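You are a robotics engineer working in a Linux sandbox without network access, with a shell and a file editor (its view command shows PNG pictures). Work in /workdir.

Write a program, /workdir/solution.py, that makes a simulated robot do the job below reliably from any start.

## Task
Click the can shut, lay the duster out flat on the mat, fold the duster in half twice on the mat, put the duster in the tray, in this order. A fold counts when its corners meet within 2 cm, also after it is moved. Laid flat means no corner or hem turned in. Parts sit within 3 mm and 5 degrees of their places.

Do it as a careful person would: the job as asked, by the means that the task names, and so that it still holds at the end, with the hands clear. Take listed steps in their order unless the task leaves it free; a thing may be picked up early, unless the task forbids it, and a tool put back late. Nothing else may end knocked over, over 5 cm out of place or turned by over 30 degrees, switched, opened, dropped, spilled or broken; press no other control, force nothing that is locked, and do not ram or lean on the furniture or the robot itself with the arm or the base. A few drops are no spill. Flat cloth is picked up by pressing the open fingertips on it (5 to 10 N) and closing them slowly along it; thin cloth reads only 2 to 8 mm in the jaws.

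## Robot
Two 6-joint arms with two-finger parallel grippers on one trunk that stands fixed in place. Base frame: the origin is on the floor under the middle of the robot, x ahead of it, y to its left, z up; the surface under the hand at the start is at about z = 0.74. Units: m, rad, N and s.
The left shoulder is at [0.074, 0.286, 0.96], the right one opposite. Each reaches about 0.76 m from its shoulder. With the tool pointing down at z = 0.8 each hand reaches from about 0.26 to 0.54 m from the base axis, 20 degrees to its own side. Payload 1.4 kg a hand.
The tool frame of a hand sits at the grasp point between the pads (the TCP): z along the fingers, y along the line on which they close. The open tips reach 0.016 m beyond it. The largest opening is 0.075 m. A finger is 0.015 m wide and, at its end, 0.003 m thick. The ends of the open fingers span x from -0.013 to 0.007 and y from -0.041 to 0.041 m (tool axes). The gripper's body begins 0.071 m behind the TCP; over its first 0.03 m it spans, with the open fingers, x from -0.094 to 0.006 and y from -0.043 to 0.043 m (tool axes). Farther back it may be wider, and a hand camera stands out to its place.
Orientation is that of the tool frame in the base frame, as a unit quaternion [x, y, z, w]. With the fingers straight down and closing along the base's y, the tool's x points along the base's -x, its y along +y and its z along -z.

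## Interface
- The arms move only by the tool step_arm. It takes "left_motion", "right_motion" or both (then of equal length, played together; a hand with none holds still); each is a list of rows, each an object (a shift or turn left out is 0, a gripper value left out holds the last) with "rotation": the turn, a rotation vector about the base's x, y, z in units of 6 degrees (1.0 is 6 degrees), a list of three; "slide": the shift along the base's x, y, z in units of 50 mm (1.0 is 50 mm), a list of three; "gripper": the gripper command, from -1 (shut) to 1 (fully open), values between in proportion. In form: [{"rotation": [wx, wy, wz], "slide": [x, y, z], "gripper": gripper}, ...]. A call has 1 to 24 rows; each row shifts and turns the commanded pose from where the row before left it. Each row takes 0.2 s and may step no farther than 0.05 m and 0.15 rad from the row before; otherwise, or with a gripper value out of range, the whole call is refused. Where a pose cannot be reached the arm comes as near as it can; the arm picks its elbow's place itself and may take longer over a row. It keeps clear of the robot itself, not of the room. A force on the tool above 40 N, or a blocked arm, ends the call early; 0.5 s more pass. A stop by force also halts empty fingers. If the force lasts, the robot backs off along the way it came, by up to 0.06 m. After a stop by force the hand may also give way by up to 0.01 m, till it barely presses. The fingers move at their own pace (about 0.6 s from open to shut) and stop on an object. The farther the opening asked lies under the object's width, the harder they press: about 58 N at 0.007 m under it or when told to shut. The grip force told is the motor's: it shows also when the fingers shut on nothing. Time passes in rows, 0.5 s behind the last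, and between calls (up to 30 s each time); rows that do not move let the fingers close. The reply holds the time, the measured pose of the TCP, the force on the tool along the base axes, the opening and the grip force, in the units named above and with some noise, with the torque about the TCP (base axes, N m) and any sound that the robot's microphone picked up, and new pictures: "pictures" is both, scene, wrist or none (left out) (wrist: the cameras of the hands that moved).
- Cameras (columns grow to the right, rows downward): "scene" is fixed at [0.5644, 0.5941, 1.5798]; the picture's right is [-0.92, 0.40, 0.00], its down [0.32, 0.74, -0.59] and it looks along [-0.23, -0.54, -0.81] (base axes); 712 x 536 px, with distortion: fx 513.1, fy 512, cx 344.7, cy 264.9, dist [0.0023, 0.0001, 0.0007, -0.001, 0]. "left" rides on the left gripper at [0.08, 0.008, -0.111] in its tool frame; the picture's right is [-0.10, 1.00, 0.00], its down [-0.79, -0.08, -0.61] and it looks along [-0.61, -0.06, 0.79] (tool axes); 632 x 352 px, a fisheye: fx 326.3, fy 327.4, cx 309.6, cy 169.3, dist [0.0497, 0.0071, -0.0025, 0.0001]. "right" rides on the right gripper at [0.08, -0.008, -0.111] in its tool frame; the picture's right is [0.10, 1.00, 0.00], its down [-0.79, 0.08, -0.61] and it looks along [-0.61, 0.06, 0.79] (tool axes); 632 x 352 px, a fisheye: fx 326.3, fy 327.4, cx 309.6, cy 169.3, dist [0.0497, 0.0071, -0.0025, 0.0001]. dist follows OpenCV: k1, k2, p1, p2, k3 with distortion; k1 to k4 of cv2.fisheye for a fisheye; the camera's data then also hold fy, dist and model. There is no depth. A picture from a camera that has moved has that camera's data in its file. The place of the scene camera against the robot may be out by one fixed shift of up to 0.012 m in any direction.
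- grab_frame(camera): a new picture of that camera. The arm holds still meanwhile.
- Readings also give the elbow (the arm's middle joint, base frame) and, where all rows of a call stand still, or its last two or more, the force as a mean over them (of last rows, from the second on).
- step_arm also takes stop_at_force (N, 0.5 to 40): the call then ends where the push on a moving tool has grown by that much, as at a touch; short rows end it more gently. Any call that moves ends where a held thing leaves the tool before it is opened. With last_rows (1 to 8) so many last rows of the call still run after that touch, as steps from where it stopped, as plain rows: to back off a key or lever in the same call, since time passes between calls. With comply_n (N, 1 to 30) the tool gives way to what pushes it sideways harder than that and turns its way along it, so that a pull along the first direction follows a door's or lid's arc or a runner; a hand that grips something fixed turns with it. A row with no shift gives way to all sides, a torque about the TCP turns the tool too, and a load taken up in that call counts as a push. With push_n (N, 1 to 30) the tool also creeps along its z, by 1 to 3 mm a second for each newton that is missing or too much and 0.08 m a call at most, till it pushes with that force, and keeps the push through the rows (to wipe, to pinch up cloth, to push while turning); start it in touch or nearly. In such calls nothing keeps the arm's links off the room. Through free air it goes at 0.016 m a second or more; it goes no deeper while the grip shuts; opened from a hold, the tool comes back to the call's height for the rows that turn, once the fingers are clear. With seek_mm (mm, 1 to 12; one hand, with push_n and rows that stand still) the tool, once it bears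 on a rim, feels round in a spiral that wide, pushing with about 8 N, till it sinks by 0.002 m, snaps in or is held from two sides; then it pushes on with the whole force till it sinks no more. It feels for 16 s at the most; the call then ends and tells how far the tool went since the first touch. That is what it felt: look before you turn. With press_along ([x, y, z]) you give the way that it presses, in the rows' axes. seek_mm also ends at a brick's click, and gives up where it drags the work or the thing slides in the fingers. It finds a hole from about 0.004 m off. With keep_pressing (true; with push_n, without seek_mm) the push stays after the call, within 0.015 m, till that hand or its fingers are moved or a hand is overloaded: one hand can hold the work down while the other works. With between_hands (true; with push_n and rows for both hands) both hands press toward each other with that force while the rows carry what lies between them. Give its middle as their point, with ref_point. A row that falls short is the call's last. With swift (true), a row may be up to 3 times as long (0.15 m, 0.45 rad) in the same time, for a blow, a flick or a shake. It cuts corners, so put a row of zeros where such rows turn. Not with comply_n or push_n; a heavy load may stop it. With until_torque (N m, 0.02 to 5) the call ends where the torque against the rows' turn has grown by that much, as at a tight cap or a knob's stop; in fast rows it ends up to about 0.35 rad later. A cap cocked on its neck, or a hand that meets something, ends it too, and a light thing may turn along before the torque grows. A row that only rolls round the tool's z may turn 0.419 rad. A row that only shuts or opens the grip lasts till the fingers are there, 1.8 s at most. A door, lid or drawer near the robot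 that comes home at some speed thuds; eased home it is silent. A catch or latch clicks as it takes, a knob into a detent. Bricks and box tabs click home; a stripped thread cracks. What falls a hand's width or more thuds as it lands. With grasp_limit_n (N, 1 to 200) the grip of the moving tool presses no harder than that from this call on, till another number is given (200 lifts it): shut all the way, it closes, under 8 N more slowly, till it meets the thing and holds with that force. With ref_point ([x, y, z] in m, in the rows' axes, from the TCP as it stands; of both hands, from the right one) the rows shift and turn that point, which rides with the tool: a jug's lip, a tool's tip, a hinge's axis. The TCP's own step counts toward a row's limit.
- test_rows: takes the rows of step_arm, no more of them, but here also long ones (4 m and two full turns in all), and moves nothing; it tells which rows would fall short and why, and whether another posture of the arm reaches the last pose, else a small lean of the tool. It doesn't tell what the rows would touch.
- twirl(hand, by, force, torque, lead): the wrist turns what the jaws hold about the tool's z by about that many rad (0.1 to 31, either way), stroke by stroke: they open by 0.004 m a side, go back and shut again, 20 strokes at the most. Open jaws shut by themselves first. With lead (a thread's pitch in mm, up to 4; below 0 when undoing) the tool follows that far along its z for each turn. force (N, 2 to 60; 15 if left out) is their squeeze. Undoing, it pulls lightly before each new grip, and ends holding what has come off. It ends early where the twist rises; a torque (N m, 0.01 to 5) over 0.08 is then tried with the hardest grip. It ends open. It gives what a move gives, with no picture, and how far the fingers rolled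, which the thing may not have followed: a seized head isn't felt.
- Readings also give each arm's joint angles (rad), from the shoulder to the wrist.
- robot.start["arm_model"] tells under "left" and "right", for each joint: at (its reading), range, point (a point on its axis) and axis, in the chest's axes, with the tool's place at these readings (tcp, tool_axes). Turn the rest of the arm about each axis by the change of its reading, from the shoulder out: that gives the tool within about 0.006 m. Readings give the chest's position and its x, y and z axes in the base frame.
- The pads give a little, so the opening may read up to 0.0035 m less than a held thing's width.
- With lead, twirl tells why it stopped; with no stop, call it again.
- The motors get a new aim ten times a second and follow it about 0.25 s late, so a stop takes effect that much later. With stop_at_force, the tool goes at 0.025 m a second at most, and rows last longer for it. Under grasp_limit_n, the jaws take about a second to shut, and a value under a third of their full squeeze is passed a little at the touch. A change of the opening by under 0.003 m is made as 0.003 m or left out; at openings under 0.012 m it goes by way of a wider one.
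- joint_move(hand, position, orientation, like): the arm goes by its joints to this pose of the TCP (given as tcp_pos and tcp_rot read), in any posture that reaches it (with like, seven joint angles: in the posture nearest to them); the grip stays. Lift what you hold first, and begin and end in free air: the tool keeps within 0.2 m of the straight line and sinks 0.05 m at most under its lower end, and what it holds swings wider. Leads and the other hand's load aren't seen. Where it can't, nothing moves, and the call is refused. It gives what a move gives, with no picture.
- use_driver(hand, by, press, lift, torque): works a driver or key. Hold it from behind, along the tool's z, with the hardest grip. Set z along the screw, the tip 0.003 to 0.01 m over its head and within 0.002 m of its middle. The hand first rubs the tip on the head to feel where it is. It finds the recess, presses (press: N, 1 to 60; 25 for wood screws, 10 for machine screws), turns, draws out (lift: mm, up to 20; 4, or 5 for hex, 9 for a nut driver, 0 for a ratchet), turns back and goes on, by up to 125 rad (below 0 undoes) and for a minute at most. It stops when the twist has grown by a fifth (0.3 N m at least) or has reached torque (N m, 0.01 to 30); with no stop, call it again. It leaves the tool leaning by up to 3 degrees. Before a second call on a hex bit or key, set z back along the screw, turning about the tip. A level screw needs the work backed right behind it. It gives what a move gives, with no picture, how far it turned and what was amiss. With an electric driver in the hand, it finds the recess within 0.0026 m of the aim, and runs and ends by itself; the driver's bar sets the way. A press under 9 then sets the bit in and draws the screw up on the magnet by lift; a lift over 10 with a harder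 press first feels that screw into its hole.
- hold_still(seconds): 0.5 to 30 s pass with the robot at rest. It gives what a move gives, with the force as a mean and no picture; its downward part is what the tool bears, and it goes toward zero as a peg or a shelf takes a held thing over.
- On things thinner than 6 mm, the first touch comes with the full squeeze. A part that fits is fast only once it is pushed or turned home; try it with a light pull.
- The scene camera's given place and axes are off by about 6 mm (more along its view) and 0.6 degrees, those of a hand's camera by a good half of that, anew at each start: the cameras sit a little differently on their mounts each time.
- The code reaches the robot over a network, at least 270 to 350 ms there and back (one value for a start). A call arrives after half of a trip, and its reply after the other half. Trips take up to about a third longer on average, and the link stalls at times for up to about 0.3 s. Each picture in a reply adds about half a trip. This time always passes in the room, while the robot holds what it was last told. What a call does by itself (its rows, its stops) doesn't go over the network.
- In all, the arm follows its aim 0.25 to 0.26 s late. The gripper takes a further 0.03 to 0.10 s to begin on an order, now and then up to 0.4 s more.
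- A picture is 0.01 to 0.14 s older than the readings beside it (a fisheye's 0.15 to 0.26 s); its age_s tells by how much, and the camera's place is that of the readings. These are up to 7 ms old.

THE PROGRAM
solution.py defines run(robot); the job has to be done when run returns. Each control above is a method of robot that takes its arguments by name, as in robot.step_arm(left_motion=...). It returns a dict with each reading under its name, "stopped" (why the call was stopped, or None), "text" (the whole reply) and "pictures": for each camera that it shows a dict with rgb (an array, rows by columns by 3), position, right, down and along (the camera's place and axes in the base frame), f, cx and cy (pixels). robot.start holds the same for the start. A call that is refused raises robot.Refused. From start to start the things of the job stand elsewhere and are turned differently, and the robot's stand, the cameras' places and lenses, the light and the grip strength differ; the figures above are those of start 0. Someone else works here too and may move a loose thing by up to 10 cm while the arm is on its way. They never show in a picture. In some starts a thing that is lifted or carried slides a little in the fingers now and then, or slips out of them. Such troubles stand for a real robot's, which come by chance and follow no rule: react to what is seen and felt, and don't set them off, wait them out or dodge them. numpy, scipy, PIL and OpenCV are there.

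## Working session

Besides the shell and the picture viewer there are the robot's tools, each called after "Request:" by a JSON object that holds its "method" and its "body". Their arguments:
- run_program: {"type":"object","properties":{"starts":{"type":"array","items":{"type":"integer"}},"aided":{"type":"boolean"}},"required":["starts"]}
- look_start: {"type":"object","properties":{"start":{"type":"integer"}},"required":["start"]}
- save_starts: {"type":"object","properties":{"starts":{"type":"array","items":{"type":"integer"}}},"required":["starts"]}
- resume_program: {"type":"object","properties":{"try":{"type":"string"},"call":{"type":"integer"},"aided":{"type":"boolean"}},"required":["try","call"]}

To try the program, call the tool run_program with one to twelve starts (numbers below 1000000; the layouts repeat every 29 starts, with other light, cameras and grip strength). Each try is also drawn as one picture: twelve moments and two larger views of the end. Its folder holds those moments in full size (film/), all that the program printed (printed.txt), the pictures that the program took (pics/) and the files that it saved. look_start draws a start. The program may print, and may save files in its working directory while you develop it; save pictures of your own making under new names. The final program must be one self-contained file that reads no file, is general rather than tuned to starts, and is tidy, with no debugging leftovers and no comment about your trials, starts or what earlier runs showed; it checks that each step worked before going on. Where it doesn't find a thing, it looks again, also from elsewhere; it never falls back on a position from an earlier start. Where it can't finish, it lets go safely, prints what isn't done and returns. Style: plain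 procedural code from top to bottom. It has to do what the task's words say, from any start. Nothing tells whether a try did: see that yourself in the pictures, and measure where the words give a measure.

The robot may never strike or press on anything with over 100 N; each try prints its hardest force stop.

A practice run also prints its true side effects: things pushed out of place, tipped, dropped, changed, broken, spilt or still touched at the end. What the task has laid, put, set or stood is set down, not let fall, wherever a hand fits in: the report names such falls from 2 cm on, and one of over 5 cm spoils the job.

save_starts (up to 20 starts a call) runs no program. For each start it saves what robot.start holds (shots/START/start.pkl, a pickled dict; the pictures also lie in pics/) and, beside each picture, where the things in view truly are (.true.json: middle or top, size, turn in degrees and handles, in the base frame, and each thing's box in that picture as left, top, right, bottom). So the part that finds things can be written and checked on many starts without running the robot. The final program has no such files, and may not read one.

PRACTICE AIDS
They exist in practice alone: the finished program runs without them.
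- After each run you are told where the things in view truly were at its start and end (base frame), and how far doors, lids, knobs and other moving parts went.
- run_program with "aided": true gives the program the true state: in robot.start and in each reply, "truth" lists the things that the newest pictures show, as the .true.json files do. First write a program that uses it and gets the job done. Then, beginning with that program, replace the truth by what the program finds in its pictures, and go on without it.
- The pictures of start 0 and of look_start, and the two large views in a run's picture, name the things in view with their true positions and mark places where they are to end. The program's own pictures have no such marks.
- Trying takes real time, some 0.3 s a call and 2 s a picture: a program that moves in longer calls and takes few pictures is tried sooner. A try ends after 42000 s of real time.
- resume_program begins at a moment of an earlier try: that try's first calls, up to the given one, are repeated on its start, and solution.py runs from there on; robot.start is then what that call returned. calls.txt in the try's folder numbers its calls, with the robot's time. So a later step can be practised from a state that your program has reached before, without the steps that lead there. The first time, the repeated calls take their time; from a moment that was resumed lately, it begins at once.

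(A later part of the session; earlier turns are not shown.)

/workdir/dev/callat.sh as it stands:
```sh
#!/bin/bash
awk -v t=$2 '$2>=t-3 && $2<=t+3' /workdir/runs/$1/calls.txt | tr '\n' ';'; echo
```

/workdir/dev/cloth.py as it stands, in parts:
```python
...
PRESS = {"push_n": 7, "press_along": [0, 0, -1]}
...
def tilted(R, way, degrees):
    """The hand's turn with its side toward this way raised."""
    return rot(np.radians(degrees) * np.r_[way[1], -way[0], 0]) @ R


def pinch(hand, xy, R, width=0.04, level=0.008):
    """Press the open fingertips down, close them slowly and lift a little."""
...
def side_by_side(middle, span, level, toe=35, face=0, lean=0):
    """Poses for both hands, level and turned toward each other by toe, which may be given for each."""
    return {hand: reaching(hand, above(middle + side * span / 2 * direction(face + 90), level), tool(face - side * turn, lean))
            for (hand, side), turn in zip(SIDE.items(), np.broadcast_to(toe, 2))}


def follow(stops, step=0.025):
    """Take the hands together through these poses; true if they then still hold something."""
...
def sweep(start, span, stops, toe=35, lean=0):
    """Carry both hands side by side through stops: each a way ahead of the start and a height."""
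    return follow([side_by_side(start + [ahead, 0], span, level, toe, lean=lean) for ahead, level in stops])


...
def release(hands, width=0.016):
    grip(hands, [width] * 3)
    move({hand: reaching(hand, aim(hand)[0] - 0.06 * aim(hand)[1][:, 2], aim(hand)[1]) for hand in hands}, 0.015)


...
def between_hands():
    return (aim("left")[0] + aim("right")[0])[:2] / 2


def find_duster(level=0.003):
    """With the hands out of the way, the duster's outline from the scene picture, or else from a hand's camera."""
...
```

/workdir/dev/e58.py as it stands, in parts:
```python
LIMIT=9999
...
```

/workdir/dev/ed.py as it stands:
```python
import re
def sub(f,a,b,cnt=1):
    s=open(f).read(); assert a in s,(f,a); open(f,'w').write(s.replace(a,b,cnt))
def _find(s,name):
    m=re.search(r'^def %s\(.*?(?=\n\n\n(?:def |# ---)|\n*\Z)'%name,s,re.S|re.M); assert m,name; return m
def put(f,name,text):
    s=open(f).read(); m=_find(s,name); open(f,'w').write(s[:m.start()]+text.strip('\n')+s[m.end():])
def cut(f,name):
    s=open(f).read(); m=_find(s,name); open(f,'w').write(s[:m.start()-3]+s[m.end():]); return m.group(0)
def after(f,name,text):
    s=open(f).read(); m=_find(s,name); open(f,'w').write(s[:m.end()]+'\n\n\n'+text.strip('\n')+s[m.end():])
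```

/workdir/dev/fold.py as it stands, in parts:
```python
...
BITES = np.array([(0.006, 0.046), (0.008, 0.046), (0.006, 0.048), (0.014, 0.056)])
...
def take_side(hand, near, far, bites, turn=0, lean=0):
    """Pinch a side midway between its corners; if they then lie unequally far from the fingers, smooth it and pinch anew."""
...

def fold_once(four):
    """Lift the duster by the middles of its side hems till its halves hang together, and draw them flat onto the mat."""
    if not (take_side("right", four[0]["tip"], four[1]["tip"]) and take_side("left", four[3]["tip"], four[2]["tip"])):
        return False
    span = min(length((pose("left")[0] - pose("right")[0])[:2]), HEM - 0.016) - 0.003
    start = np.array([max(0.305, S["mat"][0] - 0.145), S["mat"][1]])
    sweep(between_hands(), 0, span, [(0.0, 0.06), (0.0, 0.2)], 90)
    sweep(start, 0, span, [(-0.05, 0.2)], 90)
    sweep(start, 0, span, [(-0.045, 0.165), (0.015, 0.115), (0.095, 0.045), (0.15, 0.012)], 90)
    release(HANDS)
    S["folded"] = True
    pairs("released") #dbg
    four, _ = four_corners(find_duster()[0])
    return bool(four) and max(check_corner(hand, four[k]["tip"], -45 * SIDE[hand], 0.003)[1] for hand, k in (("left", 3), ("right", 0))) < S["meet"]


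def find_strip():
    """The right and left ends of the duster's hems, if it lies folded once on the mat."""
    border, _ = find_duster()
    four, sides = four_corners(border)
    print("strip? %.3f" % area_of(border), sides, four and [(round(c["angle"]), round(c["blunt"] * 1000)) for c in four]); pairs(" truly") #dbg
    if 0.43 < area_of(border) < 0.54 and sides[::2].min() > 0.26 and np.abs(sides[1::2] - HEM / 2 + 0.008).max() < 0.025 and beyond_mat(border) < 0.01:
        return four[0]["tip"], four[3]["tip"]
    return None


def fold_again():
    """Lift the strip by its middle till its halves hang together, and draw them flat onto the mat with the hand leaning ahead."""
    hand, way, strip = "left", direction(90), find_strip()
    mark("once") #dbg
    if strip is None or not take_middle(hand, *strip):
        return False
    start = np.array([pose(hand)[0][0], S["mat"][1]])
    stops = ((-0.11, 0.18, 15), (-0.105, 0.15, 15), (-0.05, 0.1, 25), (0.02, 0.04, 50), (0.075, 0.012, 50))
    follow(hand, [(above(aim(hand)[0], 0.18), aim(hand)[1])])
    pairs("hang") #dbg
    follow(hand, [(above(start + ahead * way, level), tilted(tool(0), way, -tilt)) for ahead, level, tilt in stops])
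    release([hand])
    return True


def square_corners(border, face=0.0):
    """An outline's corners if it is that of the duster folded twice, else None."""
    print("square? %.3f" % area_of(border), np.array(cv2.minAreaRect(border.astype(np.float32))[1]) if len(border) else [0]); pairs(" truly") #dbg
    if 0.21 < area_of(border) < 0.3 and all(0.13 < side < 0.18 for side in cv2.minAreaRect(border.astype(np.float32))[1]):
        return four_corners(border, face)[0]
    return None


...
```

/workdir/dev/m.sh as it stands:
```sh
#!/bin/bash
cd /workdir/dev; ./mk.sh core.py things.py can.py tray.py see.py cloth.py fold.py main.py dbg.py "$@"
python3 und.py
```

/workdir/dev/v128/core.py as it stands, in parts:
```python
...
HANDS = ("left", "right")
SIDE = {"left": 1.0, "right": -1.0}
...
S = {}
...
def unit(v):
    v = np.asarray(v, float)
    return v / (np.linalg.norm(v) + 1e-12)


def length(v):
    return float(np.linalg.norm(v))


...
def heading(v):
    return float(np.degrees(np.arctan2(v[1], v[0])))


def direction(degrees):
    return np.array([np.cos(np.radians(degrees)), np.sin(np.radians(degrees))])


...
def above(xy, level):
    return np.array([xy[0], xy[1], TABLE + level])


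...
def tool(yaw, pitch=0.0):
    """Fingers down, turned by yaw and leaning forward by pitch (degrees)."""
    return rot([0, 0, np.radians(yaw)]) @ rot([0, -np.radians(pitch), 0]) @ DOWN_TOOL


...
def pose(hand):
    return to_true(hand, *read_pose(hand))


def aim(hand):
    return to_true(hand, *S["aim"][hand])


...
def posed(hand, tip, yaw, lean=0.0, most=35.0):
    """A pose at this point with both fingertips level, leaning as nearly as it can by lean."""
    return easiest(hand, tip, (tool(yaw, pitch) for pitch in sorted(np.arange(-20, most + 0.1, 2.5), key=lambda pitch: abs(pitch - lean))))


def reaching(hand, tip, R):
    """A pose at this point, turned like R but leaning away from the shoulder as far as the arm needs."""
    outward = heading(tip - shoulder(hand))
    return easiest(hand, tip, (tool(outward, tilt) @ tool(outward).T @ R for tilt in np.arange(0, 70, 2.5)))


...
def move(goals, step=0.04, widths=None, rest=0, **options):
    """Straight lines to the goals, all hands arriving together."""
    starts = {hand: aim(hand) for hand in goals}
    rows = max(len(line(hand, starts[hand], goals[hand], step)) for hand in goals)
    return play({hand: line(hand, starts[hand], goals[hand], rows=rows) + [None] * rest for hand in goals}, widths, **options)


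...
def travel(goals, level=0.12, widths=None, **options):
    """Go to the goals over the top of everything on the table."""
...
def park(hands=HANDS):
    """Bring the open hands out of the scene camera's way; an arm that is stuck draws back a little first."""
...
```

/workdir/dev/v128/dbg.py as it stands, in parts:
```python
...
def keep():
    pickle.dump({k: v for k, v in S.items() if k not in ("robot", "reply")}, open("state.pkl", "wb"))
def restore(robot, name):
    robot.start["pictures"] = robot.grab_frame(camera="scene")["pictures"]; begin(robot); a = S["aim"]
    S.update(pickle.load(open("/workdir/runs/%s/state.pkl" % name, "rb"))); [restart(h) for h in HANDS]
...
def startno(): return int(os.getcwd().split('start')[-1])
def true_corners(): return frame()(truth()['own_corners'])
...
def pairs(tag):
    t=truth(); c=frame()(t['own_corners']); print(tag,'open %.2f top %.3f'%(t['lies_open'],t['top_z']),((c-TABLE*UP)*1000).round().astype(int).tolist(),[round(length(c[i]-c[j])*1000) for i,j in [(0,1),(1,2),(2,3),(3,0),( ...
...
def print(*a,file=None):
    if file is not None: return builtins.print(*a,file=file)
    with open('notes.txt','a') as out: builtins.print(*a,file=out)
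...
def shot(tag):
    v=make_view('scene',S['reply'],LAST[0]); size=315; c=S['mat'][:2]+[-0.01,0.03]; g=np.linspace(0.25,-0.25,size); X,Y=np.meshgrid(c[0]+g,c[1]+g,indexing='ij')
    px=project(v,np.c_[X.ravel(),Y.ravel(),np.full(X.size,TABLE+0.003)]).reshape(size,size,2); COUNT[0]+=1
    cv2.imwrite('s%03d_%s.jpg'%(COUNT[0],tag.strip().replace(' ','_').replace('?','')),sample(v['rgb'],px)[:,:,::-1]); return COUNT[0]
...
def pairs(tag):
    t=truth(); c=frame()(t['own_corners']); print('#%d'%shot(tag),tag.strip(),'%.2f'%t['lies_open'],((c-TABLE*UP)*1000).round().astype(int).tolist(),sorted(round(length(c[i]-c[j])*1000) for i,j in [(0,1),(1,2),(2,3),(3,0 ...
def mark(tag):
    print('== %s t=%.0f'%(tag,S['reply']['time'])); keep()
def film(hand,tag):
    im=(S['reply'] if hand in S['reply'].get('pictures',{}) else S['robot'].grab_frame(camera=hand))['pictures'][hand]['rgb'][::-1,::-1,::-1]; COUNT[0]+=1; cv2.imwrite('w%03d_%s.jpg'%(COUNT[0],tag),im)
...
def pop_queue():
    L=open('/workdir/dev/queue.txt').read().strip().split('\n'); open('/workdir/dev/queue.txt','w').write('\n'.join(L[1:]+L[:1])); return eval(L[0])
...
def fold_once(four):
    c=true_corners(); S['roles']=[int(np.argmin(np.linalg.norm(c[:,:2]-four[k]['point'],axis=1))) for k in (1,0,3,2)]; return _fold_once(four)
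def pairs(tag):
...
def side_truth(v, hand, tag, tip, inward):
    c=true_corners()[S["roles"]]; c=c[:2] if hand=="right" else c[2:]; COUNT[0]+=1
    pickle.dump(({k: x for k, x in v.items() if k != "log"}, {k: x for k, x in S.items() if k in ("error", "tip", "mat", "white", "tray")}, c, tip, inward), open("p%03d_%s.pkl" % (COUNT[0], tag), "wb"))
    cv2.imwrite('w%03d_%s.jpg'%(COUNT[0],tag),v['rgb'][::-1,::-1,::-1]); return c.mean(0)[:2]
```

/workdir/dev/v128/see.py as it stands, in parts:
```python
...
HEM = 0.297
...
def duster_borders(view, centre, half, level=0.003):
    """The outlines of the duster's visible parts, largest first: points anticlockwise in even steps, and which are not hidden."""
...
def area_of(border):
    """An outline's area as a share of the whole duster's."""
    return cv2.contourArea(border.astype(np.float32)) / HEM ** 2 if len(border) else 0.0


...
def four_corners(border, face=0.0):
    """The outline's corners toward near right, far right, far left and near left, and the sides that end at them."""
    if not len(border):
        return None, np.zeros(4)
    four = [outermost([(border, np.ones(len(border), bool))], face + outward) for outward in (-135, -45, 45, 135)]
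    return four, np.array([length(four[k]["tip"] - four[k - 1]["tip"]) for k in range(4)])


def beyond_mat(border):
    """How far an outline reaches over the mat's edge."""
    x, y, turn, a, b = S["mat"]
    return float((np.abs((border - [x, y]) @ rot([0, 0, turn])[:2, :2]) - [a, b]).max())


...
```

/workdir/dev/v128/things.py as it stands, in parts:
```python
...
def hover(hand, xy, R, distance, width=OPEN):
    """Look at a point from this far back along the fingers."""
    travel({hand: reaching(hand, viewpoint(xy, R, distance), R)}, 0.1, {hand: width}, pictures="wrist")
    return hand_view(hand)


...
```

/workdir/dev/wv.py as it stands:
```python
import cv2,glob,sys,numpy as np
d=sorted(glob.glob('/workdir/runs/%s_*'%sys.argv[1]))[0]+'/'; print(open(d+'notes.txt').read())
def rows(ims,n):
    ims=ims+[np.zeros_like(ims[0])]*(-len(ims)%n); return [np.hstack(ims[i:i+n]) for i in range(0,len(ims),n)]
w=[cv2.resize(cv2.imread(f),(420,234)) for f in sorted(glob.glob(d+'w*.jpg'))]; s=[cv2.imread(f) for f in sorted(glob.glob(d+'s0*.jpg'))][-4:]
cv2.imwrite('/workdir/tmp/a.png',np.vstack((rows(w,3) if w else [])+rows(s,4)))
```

```bash
cd /workdir/dev; python3 - <<'E'
exec(open('ed.py').read())
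put('fold.py','fold_once','''
def held_span(most):
    return min(length((pose("left")[0] - pose("right")[0])[:2]), most) - 0.003


def fold_once(four):
    """Lift the duster by the middles of its side hems till its halves hang together, turn it and draw it flat toward the left."""
    tips, toe, way = [corner["tip"] for corner in four], (-90, 90), direction(ASKEW + 90)
    if not (take_side("right", tips[0], tips[1], BITES) and take_side("left", tips[3], tips[2], BITES + [0.008, 0], 180)):
        return False
    span, here = held_span(HEM - 0.024), between_hands()
    start = np.array([max(S["mat"][0] - 0.025, 0.4), min(S["mat"][1] + 0.04, 0.14)]) - 0.125 * way
    sweep(here, span, [(0.0, 0.06), (0.0, 0.2)], toe)
    follow([side_by_side(here + t * (start - here), span, 0.2, toe, t * (ASKEW - 90)) for t in np.linspace(0, 1, 7)[1:]])
    pairs("hang") #dbg
    follow([side_by_side(start + ahead * way, span, level, toe, ASKEW - 90) for ahead, level in LAYING])
    release(HANDS)
    S["folded"] = True
    pairs("released") #dbg
    return True
''')
put('fold.py','find_strip','''
def find_strip():
    """The corners of the duster's outline, if it lies folded once on the mat."""
    border, _ = find_duster()
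    four, sides = four_corners(border, ASKEW)
    print("strip? %.3f" % area_of(border), sides, four and [(round(c["angle"]), round(c["blunt"] * 1000)) for c in four]); pairs(" truly") #dbg
    if 0.43 < area_of(border) < 0.54 and sides[1::2].min() > 0.26 and np.abs(sides[::2] - HEM / 2 + 0.008).max() < 0.025 and beyond_mat(border) < 0.01:
        return [corner["tip"] for corner in four]
    return None
''')
put('fold.py','fold_again','''
def fold_again():
    """Lift the strip by the middles of its fold and of its hems till its halves hang together, and draw it flat away from the robot."""
    tips = find_strip()
    mark("once") #dbg
    if not (tips and take_side("left", tips[3], tips[2], BITES + V["l"], lean=V["ll"]) and take_side("right", tips[0], tips[1], BITES + V["r"], lean=V["rl"])):
        return False
    span, start = held_span(HEM / 2 - 0.02), np.array([0.28, between_hands()[1]])
    follow([side_by_side(between_hands(), span, level, 90, ASKEW, 30) for level in (0.06, 0.2)])
    sweep(start, span, [(0.0, 0.2)], 90, 30)
    pairs("hang") #dbg
    sweep(start, span, LAYING, 90, 30)
    pairs("laid") #dbg
    release(HANDS)
    return True
''')
sub('fold.py','BITES = ','ASKEW = 15\nLAYING = [(0.005, 0.165), (0.065, 0.115), (0.145, 0.045), (0.2, 0.012)]\nBITES = ')
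sub('dbg.py','c=true_corners()[S["roles"]]; c=c[:2] if hand=="right" else c[2:]; COUNT','c=true_corners()[S["roles"]]; c=c if length(c[0]-c[1])<0.1 else c[:2] if hand=="right" else c[2:]; COUNT')
sub('dbg.py','for k in (1,0,3,2)]','for k in (0,1,2,3)]')
E
cat > e59.py <<'E'
V={}; LIMIT=9999
def setup(): pass
def run(robot):
    V.update(pop_queue()); restore(robot, "%s_start%d" % (V.get("run","112"),startno())); print(V); S["meet"]=0.03
    if V.get("first"): print(fold_once(four_corners(find_duster()[0])[0]))
    print(fold_again()); square_corners(find_duster()[0])
E
cat > queue.txt <<'E'
dict(first=1,l=[0.004,0.012],r=[0.002,0.012],ll=30,rl=30)
E
./m.sh e59.py; ./callat.sh 112_start70 287
```

```text
dups ['play', 'fold_once', 'run', 'report', 'pairs']
shadow cloth in layer_gap
undefined run {'refusal'}
126 287.0 s step_arm;127 287.4 s grab_frame;128 288.4 s grab_frame;129 289.1 s grab_frame;130 289.6 s grab_frame;
```

Request:
{"method": "resume_program", "body": {"try": "112_start70", "call": 126, "aided": true}}

```text
start 70: the program ran to its end; ended at 474 s after 105 calls; force stops 0; side effects: none; picture: runs/129_start70/film.png
truly, at the start (base frame, m): wax can middle [0.394, -0.357, 0.759], turned -124.0 degrees; wax can lid middle [0.324, -0.249, 0.746], turned -170.0 degrees; duster middle [0.512, -0.221, 0.758], its own corners [[0.452, -0.207, 0.741], [0.44, -0.294, 0.755], [0.557, -0.184, 0.743], [0.491, -0.111, 0.744]], 25% lying open; mat top [0.46, 0.005, 0.74], turned -90.0 degrees; tray top [0.453, 0.266, 0.744], turned -116.0 degrees; crayon middle [0.372, -0.461, 0.748], turned -20.0 degrees; tray middle [0.453, 0.266, 0.755], turned -116.0 degrees
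truly, at the end (base frame, m): wax can middle [0.393, -0.356, 0.759], turned -123.0 degrees; wax can lid middle [0.393, -0.356, 0.777], turned -158.0 degrees; duster middle [0.432, 0.066, 0.745], its own corners [[0.372, 0.005, 0.741], [0.359, -0.009, 0.741], [0.357, -0.013, 0.742], [0.391, 0.014, 0.741]], 27% lying open; mat top [0.46, 0.005, 0.74], turned -90.0 degrees; tray top [0.461, 0.325, 0.744], turned -91.0 degrees; crayon middle [0.372, -0.461, 0.748], turned -20.0 degrees; tray middle [0.461, 0.325, 0.755], turned -91.0 degrees
```

```bash
cd /workdir/dev; cat ../runs/129_*/printed.txt | tail; python3 wv.py 129; grep -E "STOP|reach|clear" ../runs/129_*/log.txt | cut -c1-300
```

```text
{'first': 1, 'l': [0.004, 0.012], 'r': [0.002, 0.012], 'll': 30, 'rl': 30}
 ends [(93, 1), (91, 1)]
 pinch right take_side w 46 roll 0.0/0.8 lean -0 off 2 3 z 0.1 up 22 o 2.2
 ends [(95, 1), (89, 2)]
 middle r got 1 surplus 3:2 [ 18. -28.   1.  -1.]
 ends [(99, 0), (91, 1)]
 pinch left take_side w 46 roll 0.0/-0.2 lean -0 off 0 -1 z -0.3 up 23 o 2.2
 ends [(97, 1), (95, 0)]
 middle l got 2 surplus -4:-7 [ -0.  -2. -17.  27.]
#5 hang 0.12 [[335, -112, 64], [334, -117, 65], [618, -35, 72], [618, -22, 72]]
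#6 released 0.51 [[316, -50, 1], [314, -56, 2], [601, 24, 3], [603, 31, 4]]
True
strip? 0.530 [0.158 0.296 0.161 0.295] [(90, 3), (93, 4), (87, 3), (86, 3)]
#7 truly 0.51 [[316, -50, 1], [314, -56, 2], [601, 24, 3], [603, 31, 4]]
== once t=365
 ends [(84, 3), (79, 5)]
 pinch left take_side w 58 roll 0.0/-0.3 lean 30 off 1 -2 z 0.5 up 20 o 2.6
 ends [(67, 6), (180, 20)]
 middle l got 7 surplus -5:-0 [ -2.  -2. -16. -18.]
 ends [(90, 2), None]
 pinch right take_side w 58 roll 0.0/0.4 lean 30 off 1 2 z 0.5 up 16 o 3.3
 ends [(90, 4), (83, 9)]
 middle r got 5 surplus -12:-1 [ 17.  24. -14. -12.]
 ends [(89, 4), None]
 pinch right take_side w 58 roll 0.0/-0.0 lean 30 off 1 0 z 1.0 up 14 o 4.1
 ends [(87, 3), (88, 7)]
 middle r got 10 surplus 3:9 [26. 18. -9. -9.]
#14 hang 0.08 [[283, 2, 82], [280, -1, 84], [301, 4, 92], [303, 11, 87]]
#15 laid 0.23 [[363, -13, 1], [362, -16, 2], [396, 10, 1], [377, 1, 1]]
True
square? 0.257 [0.15  0.172]
#16 truly 0.27 [[363, -13, 1], [361, -17, 2], [396, 10, 1], [376, 1, 1]]
```

View /workdir/tmp/a.png

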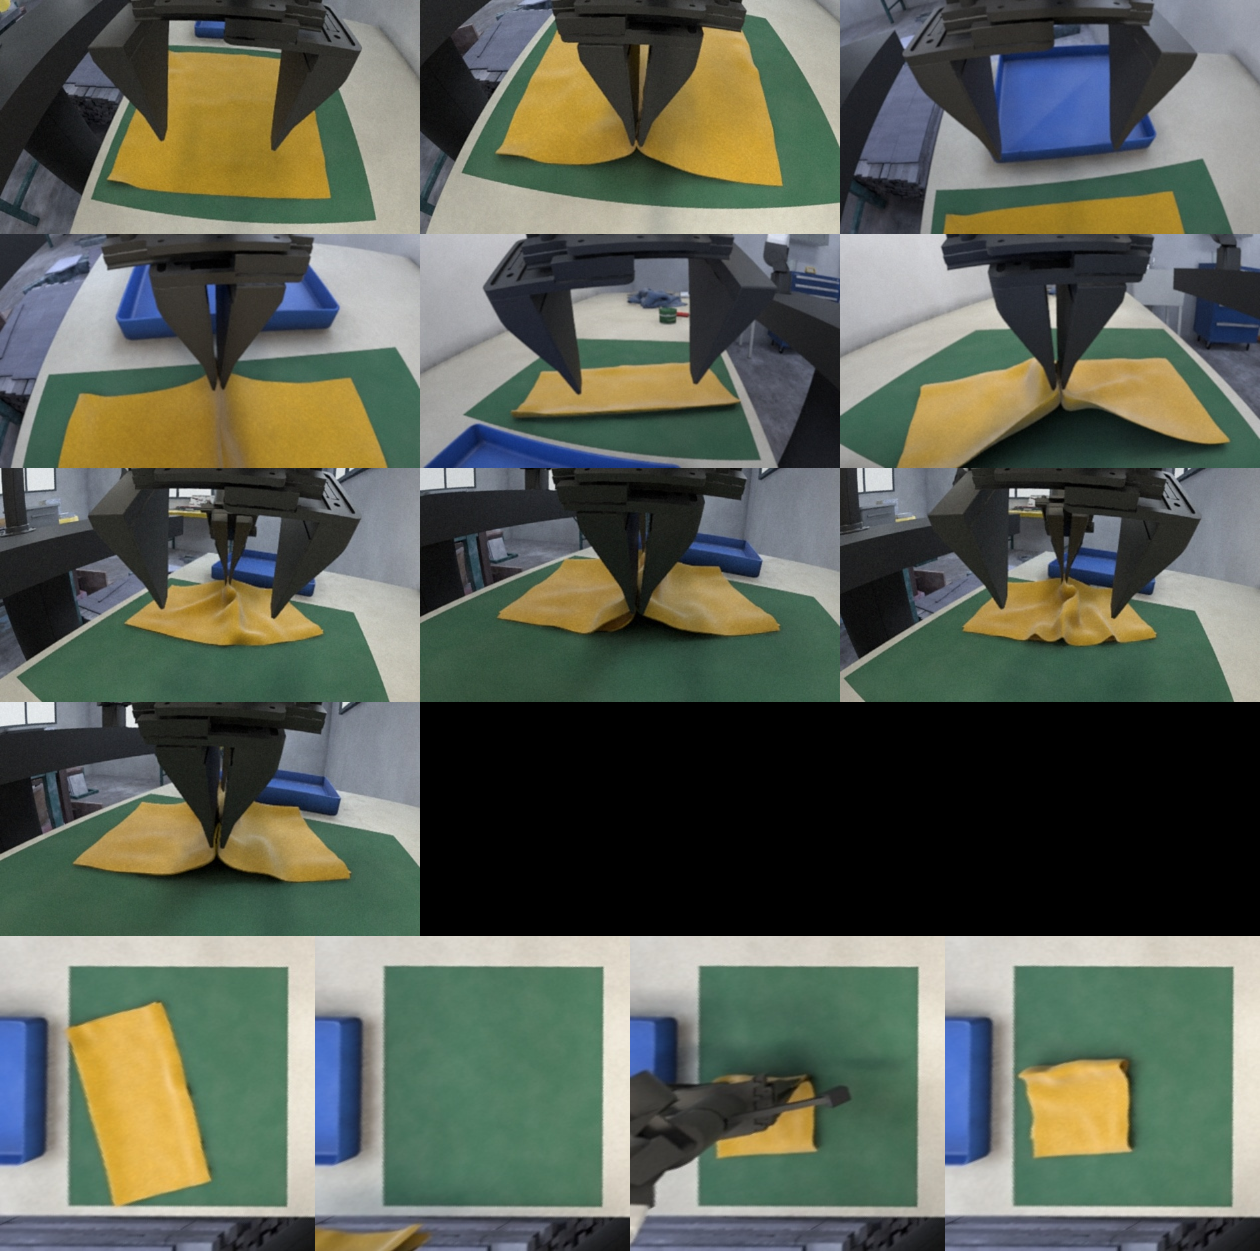

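```bash
cd /workdir/dev; ./callat.sh 129_start70 365; cat > e60.py <<'E'
V={}; LIMIT=9999
def setup(): pass
def run(robot):
    V.update(pop_queue()); restore(robot, "%s_start%d" % (V.get("run","129"),startno())); print(V)
    c0=true_corners()[S["roles"]]; along=unit((c0[2:].mean(0)-c0[:2].mean(0))[:2]); face=heading(along); way=direction(face+90)
    tips=find_strip(); spots={"right":c0.mean(0)[:2],"left":(tips[2]+tips[3])/2}
    def rel(tag):
        c=true_corners()[S["roles"]]*1000; d=c[:,None]-c[None]; print(tag,"%d/%d"%(np.linalg.norm(d[...,:2],axis=2).max(),np.linalg.norm(d,axis=2).max()),*["%d,%d,%d"%tuple(v) for v in c[1:]-c[0]],"@",(c[0]-pose("right")[0]*1000).round())
    for hand,inside,width,lean,up in V["p"]:
        hand={"l":"left","r":"right"}[hand]; yaw=face-90*SIDE[hand]; spot=spots[hand]+inside*direction(yaw)-V.get("back",0)*along
        R=posed(hand,above(spot,0),yaw,lean)[1]; travel({hand:(above(spot,0.04),R)},0.08,{hand:width}); pinch(hand,spot,R,width)
        move({hand:(above(aim(hand)[0],up),posed(hand,above(spot,0),yaw,30)[1])},0.012,rest=1,pictures="wrist"); film(hand,"p"); print(((true_corners()[S["roles"]]-c0)[:,:2]@np.c_[along,way]*1000).round().astype(int).tolist())
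    span=held_span(0.2)+V.get("taut",0); start=np.array([0.25,0.04]); print("span %.3f"%span)
    follow([side_by_side(between_hands(), span, level, 90, face, 30) for level in (0.06, 0.16)])
    def go(stops): follow([{h:reaching(h,p,tilted(tool(-90*SIDE[h],30),direction(0),-t)) for h,(p,R) in side_by_side(start+[a,0],span,l,90,0,30).items()} for a,l,t in stops],0.02)
    P={"A":[(0.07,0.09,0),(0.15,0.04,0),(0.25,0.012,0)],"B":[(0.07,0.09,25),(0.15,0.04,25),(0.22,0.012,25)]}
    for k,name in enumerate(V["path"]):
        if k: go([(0.17,0.08,0),(0.12,0.16,0)])
        go([(0,0.16,0),(0,0.135,0)]); rel("hang"); film("right","hang")
        go(P[name]); rel(name); film("right","laid")
    release(HANDS); park(); rel("done"); shot("done"); keep()
E
cat > queue.txt <<'E'
dict(p=[("l",0.012,0.055,0,0.012),("r",0.008,0.055,30,0.02)],path="AB")
dict(p=[("r",0.008,0.055,0,0.012),("l",0.012,0.055,30,0.02)],path="BA")
E
./m.sh e60.py
```

```text
170 364.7 s step_arm;171 365.0 s grab_frame;172 366.1 s grab_frame;
dups ['play', 'fold_once', 'run', 'report', 'pairs']
shadow cloth in layer_gap
undefined run {'refusal'}
```

Request:
{"method": "resume_program", "body": {"try": "129_start70", "call": 170, "aided": true}}

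```text
start 70: the program ran to its end; ended at 452 s after 46 calls; force stops 0; side effects: none; picture: runs/130_start70/film.png
truly, at the start (base frame, m): wax can middle [0.394, -0.357, 0.759], turned -124.0 degrees; wax can lid middle [0.324, -0.249, 0.746], turned -170.0 degrees; duster middle [0.512, -0.221, 0.758], its own corners [[0.452, -0.207, 0.741], [0.44, -0.294, 0.755], [0.557, -0.184, 0.743], [0.491, -0.111, 0.744]], 25% lying open; mat top [0.46, 0.005, 0.74], turned -90.0 degrees; tray top [0.453, 0.266, 0.744], turned -116.0 degrees; crayon middle [0.372, -0.461, 0.748], turned -20.0 degrees; tray middle [0.453, 0.266, 0.755], turned -116.0 degrees
truly, at the end (base frame, m): wax can middle [0.393, -0.356, 0.759], turned -123.0 degrees; wax can lid middle [0.393, -0.356, 0.777], turned -158.0 degrees; duster middle [0.402, 0.063, 0.749], its own corners [[0.301, 0.028, 0.741], [0.293, 0.055, 0.743], [0.344, -0.018, 0.741], [0.373, -0.035, 0.742]], 32% lying open; mat top [0.46, 0.005, 0.74], turned -90.0 degrees; tray top [0.461, 0.325, 0.744], turned -91.0 degrees; crayon middle [0.372, -0.461, 0.748], turned -20.0 degrees; tray middle [0.461, 0.325, 0.755], turned -91.0 degrees
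```

Request:
{"method": "resume_program", "body": {"try": "129_start70", "call": 170, "aided": true}}

```text
start 70: the program ran to its end; ended at 453 s after 47 calls; force stops 0; side effects: none; picture: runs/131_start70/film.png
truly, at the start (base frame, m): wax can middle [0.394, -0.357, 0.759], turned -124.0 degrees; wax can lid middle [0.324, -0.249, 0.746], turned -170.0 degrees; duster middle [0.512, -0.221, 0.758], its own corners [[0.452, -0.207, 0.741], [0.44, -0.294, 0.755], [0.557, -0.184, 0.743], [0.491, -0.111, 0.744]], 25% lying open; mat top [0.46, 0.005, 0.74], turned -90.0 degrees; tray top [0.453, 0.266, 0.744], turned -116.0 degrees; crayon middle [0.372, -0.461, 0.748], turned -20.0 degrees; tray middle [0.453, 0.266, 0.755], turned -116.0 degrees
truly, at the end (base frame, m): wax can middle [0.393, -0.356, 0.759], turned -123.0 degrees; wax can lid middle [0.393, -0.356, 0.777], turned -158.0 degrees; duster middle [0.402, -0.006, 0.751], its own corners [[0.445, -0.081, 0.741], [0.35, -0.055, 0.741], [0.37, -0.013, 0.749], [0.374, -0.016, 0.747]], 25% lying open; mat top [0.46, 0.005, 0.74], turned -90.0 degrees; tray top [0.461, 0.325, 0.744], turned -91.0 degrees; crayon middle [0.372, -0.461, 0.748], turned -20.0 degrees; tray middle [0.461, 0.325, 0.755], turned -91.0 degrees
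```

```bash
cd /workdir/dev; cat > w2.py <<'E'
import sys,glob,cv2,numpy as np
# w2.py RUN... : notes and one row of pictures a run
rows=[]
for run in sys.argv[1:]:
    r=glob.glob('/workdir/runs/%s_*'%run)[0]; print('--',run); print(''.join(l for l in open(r+'/notes.txt') if not l.startswith(('strip','#1 ',' ends'))),open(r+'/printed.txt').read()[-400:])
    ims=[cv2.resize(cv2.imread(f)[100:,126:506],(252,168),interpolation=cv2.INTER_AREA) for f in sorted(glob.glob(r+'/w*.jpg'))[:4]]
    ims+=[cv2.imread(sorted(glob.glob(r+'/s*.jpg'))[-1])[80:248,40:292]]
    rows.append(np.hstack(ims+[0*ims[0]]*(5-len(ims))))
cv2.imwrite('/workdir/tmp/a.png',np.vstack(rows))
E
python3 w2.py 130 131
```

```text
-- 130
{'p': [('l', 0.012, 0.055, 0, 0.012), ('r', 0.008, 0.055, 30, 0.02)], 'path': 'AB'}
 pinch left run w 55 roll 0.0/0.7 lean -0 off -5 4 z -0.2 up 18 o 2.2
[[5, 14], [8, 18], [-15, 27], [-13, 25]]
 pinch right run w 55 roll 0.0/0.6 lean 30 off 0 2 z -0.8 up 15 o 1.9
[[14, 8], [37, -1], [-34, 14], [-20, 16]]
span 0.132
hang 81/95 30,-37,36 47,-66,49 46,-5,13 @ [ -34.   59. -151.]
A 104/104 51,-63,0 78,-69,1 10,-19,0 @ [-170.   57.  -16.]
hang 92/107 24,-66,43 34,-86,55 33,-24,1 @ [ -30.   78. -157.]
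B 121/121 52,-77,-1 80,-91,3 8,-28,-1 @ [-172.   75.  -13.]
done 120/120 50,-73,-2 79,-90,-1 7,-27,-2 @ [  80.  463. -229.]
 
-- 131
{'p': [('r', 0.008, 0.055, 0, 0.012), ('l', 0.012, 0.055, 30, 0.02)], 'path': 'BA'}
 pinch right run w 55 roll 0.0/-1.3 lean -0 off -2 -4 z 0.4 up 8 o 2.6
[[14, -12], [18, -21], [-30, -27], [3, 2]]
 pinch left run w 55 roll 0.0/-0.5 lean 30 off 1 -0 z -1.3 up 24 o 0.0
[[14, -12], [18, -21], [-30, -27], [3, 2]]
span 0.135
hang 227/227 -80,19,10 -101,55,14 114,-12,0 @ [  76.  -27. -138.]
B 126/127 24,7,44 6,35,16 118,-21,0 @ [-133.  -28.  -16.]
hang 199/200 -100,37,10 -89,40,9 90,-18,-1 @ [  85.  -29. -137.]
A 100/100 21,41,8 25,38,6 94,-26,0 @ [-143.  -28.  -14.]
done 101/101 20,41,8 24,38,6 94,-26,0 @ [ 138.  350. -235.]
 
```

View /workdir/tmp/a.png

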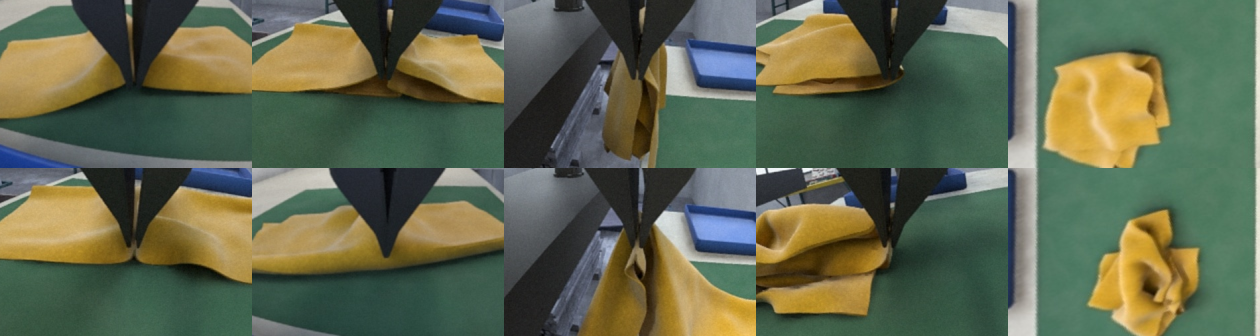

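```bash
cd /workdir/dev; python3 - <<'E'
exec(open('ed.py').read())
sub('e60.py','''    for hand,inside,width,lean,up in V["p"]:
        hand={"l":"left","r":"right"}[hand]; yaw=face-90*SIDE[hand]; spot=spots[hand]+inside*direction(yaw)-V.get("back",0)*along
''','''    for hand,inside,width,lean,up,force in V["p"]:
        hand={"l":"left","r":"right"}[hand]; yaw=face-90*SIDE[hand]; PRESS["push_n"]=force
        spot=true_corners().mean(0)[:2] if hand=="right" else spots[hand]
        view=hover(hand,spot,posed(hand,above(spot,0),yaw,lean)[1],0.05,width); film(hand,"look")
        pts=np.vstack([b[s] for b,s in duster_borders(view,spot,0.1,0.003)])-spot; a=pts@along; d=pts@direction(yaw)
        hem=[d[(abs(a-k*width/2)<0.005)].min() for k in (-1,0,1)]; print("hem",np.round(np.array(hem)*1000))
        spot=spot+(inside+(hem[0]+hem[2])/2)*direction(yaw)-V.get("back",0)*along
''')
sub('e60.py','; film("right","hang")','')
sub('w2.py','[:4]]','[:5]]'); sub('w2.py','(252,168),inter','(219,146),inter'); sub('w2.py','cv2.imread(sorted(glob.glob(r+\'/s*.jpg\'))[-1])[80:248,40:292]','cv2.imread(sorted(glob.glob(r+\'/s*.jpg\'))[-1])[100:246,70:235]'); sub('w2.py','(5-len','(6-len')
E
cat > queue.txt <<'E'
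dict(p=[("l",0.008,0.055,30,0.015,7),("r",0.016,0.055,30,0.02,12)],path="AB")
dict(p=[("l",0.012,0.046,30,0.03,7),("r",0.008,0.046,30,0.02,7)],path="BA")
E
./m.sh e60.py
```

```text
dups ['play', 'fold_once', 'run', 'report', 'pairs']
shadow cloth in layer_gap
undefined run {'refusal'}
```

Request:
{"method": "resume_program", "body": {"try": "129_start70", "call": 170, "aided": true}}

```text
start 70: the program ran to its end; ended at 450 s after 46 calls; force stops 0; side effects: none; picture: runs/132_start70/film.png
truly, at the start (base frame, m): wax can middle [0.394, -0.357, 0.759], turned -124.0 degrees; wax can lid middle [0.324, -0.249, 0.746], turned -170.0 degrees; duster middle [0.512, -0.221, 0.758], its own corners [[0.452, -0.207, 0.741], [0.44, -0.294, 0.755], [0.557, -0.184, 0.743], [0.491, -0.111, 0.744]], 25% lying open; mat top [0.46, 0.005, 0.74], turned -90.0 degrees; tray top [0.453, 0.266, 0.744], turned -116.0 degrees; crayon middle [0.372, -0.461, 0.748], turned -20.0 degrees; tray middle [0.453, 0.266, 0.755], turned -116.0 degrees
truly, at the end (base frame, m): wax can middle [0.393, -0.356, 0.759], turned -123.0 degrees; wax can lid middle [0.393, -0.356, 0.777], turned -158.0 degrees; duster middle [0.406, 0.042, 0.746], its own corners [[0.326, -0.027, 0.741], [0.359, -0.038, 0.744], [0.365, -0.047, 0.741], [0.351, -0.036, 0.743]], 28% lying open; mat top [0.46, 0.005, 0.74], turned -90.0 degrees; tray top [0.461, 0.325, 0.744], turned -91.0 degrees; crayon middle [0.372, -0.461, 0.748], turned -20.0 degrees; tray middle [0.461, 0.325, 0.755], turned -91.0 degrees
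```

Request:
{"method": "resume_program", "body": {"try": "129_start70", "call": 170, "aided": true}}

```text
start 70: the program ran to its end; ended at 454 s after 48 calls; force stops 0; side effects: none; picture: runs/133_start70/film.png
truly, at the start (base frame, m): wax can middle [0.394, -0.357, 0.759], turned -124.0 degrees; wax can lid middle [0.324, -0.249, 0.746], turned -170.0 degrees; duster middle [0.512, -0.221, 0.758], its own corners [[0.452, -0.207, 0.741], [0.44, -0.294, 0.755], [0.557, -0.184, 0.743], [0.491, -0.111, 0.744]], 25% lying open; mat top [0.46, 0.005, 0.74], turned -90.0 degrees; tray top [0.453, 0.266, 0.744], turned -116.0 degrees; crayon middle [0.372, -0.461, 0.748], turned -20.0 degrees; tray middle [0.453, 0.266, 0.755], turned -116.0 degrees
truly, at the end (base frame, m): wax can middle [0.393, -0.356, 0.759], turned -123.0 degrees; wax can lid middle [0.393, -0.356, 0.777], turned -158.0 degrees; duster middle [0.431, 0.041, 0.746], its own corners [[0.346, -0.023, 0.741], [0.377, -0.04, 0.741], [0.382, -0.049, 0.741], [0.412, -0.024, 0.741]], 27% lying open; mat top [0.46, 0.005, 0.74], turned -90.0 degrees; tray top [0.461, 0.325, 0.744], turned -91.0 degrees; crayon middle [0.372, -0.461, 0.748], turned -20.0 degrees; tray middle [0.461, 0.325, 0.755], turned -91.0 degrees
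```

```bash
cd /workdir/dev; python3 w2.py 132 133
```

```text
-- 132
{'p': [('l', 0.008, 0.055, 30, 0.015, 7), ('r', 0.016, 0.055, 30, 0.02, 12)], 'path': 'AB'}
hem [25. 26. 27.]
 pinch left run w 55 roll 0.0/0.1 lean 30 off -3 0 z 1.5 up 19 o 1.9
[[6, 15], [5, 16], [-2, 18], [-2, 17]]
hem [-15. -13. -12.]
 pinch right run w 55 roll 0.0/0.6 lean 30 off -2 2 z 1.2 up 13 o 8.1
[[31, -5], [34, -6], [-14, 10], [-7, 14]]
span 0.098
hang 28/46 2,-8,7 10,3,-11 7,19,-30 @ [  -5.  -12. -123.]
A 51/51 3,-9,0 -11,12,1 -35,23,0 @ [-99. -37. -18.]
hang 25/45 2,-9,5 13,1,-12 9,15,-32 @ [  -5.  -15. -121.]
B 44/44 5,-9,-2 -8,2,0 -33,10,-2 @ [-106.  -34.  -14.]
done 43/43 5,-9,-3 -7,2,-1 -32,11,-3 @ [ 144.  367. -231.]
 
-- 133
{'p': [('l', 0.012, 0.046, 30, 0.03, 7), ('r', 0.008, 0.046, 30, 0.02, 7)], 'path': 'BA'}
hem [25. 26. 27.]
 pinch left run w 46 roll 0.0/-0.2 lean 30 off 1 -1 z 0.9 up 21 o 1.9
[[4, 11], [6, 15], [-6, 19], [-5, 18]]
hem [ -8.  -9. -10.]
 pinch right run w 46 roll 0.0/-0.3 lean 30 off -1 -1 z 1.7 up 12 o 3.7
[[34, -7], [36, -6], [-40, 1], [-10, 17]]
span 0.093
hang 39/41 0,-9,6 32,-7,12 26,21,-7 @ [ -13.  -23. -119.]
B 62/62 7,-11,0 31,14,0 -30,15,0 @ [-117.  -35.  -10.]
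hang 35/58 4,-10,7 34,9,24 14,16,-30 @ [  -8.  -26. -120.]
A 65/65 5,-9,0 33,16,0 -31,18,0 @ [-112.  -40.  -10.]
done 66/66 4,-9,0 35,15,0 -30,17,0 @ [ 165.  367. -224.]
 
```

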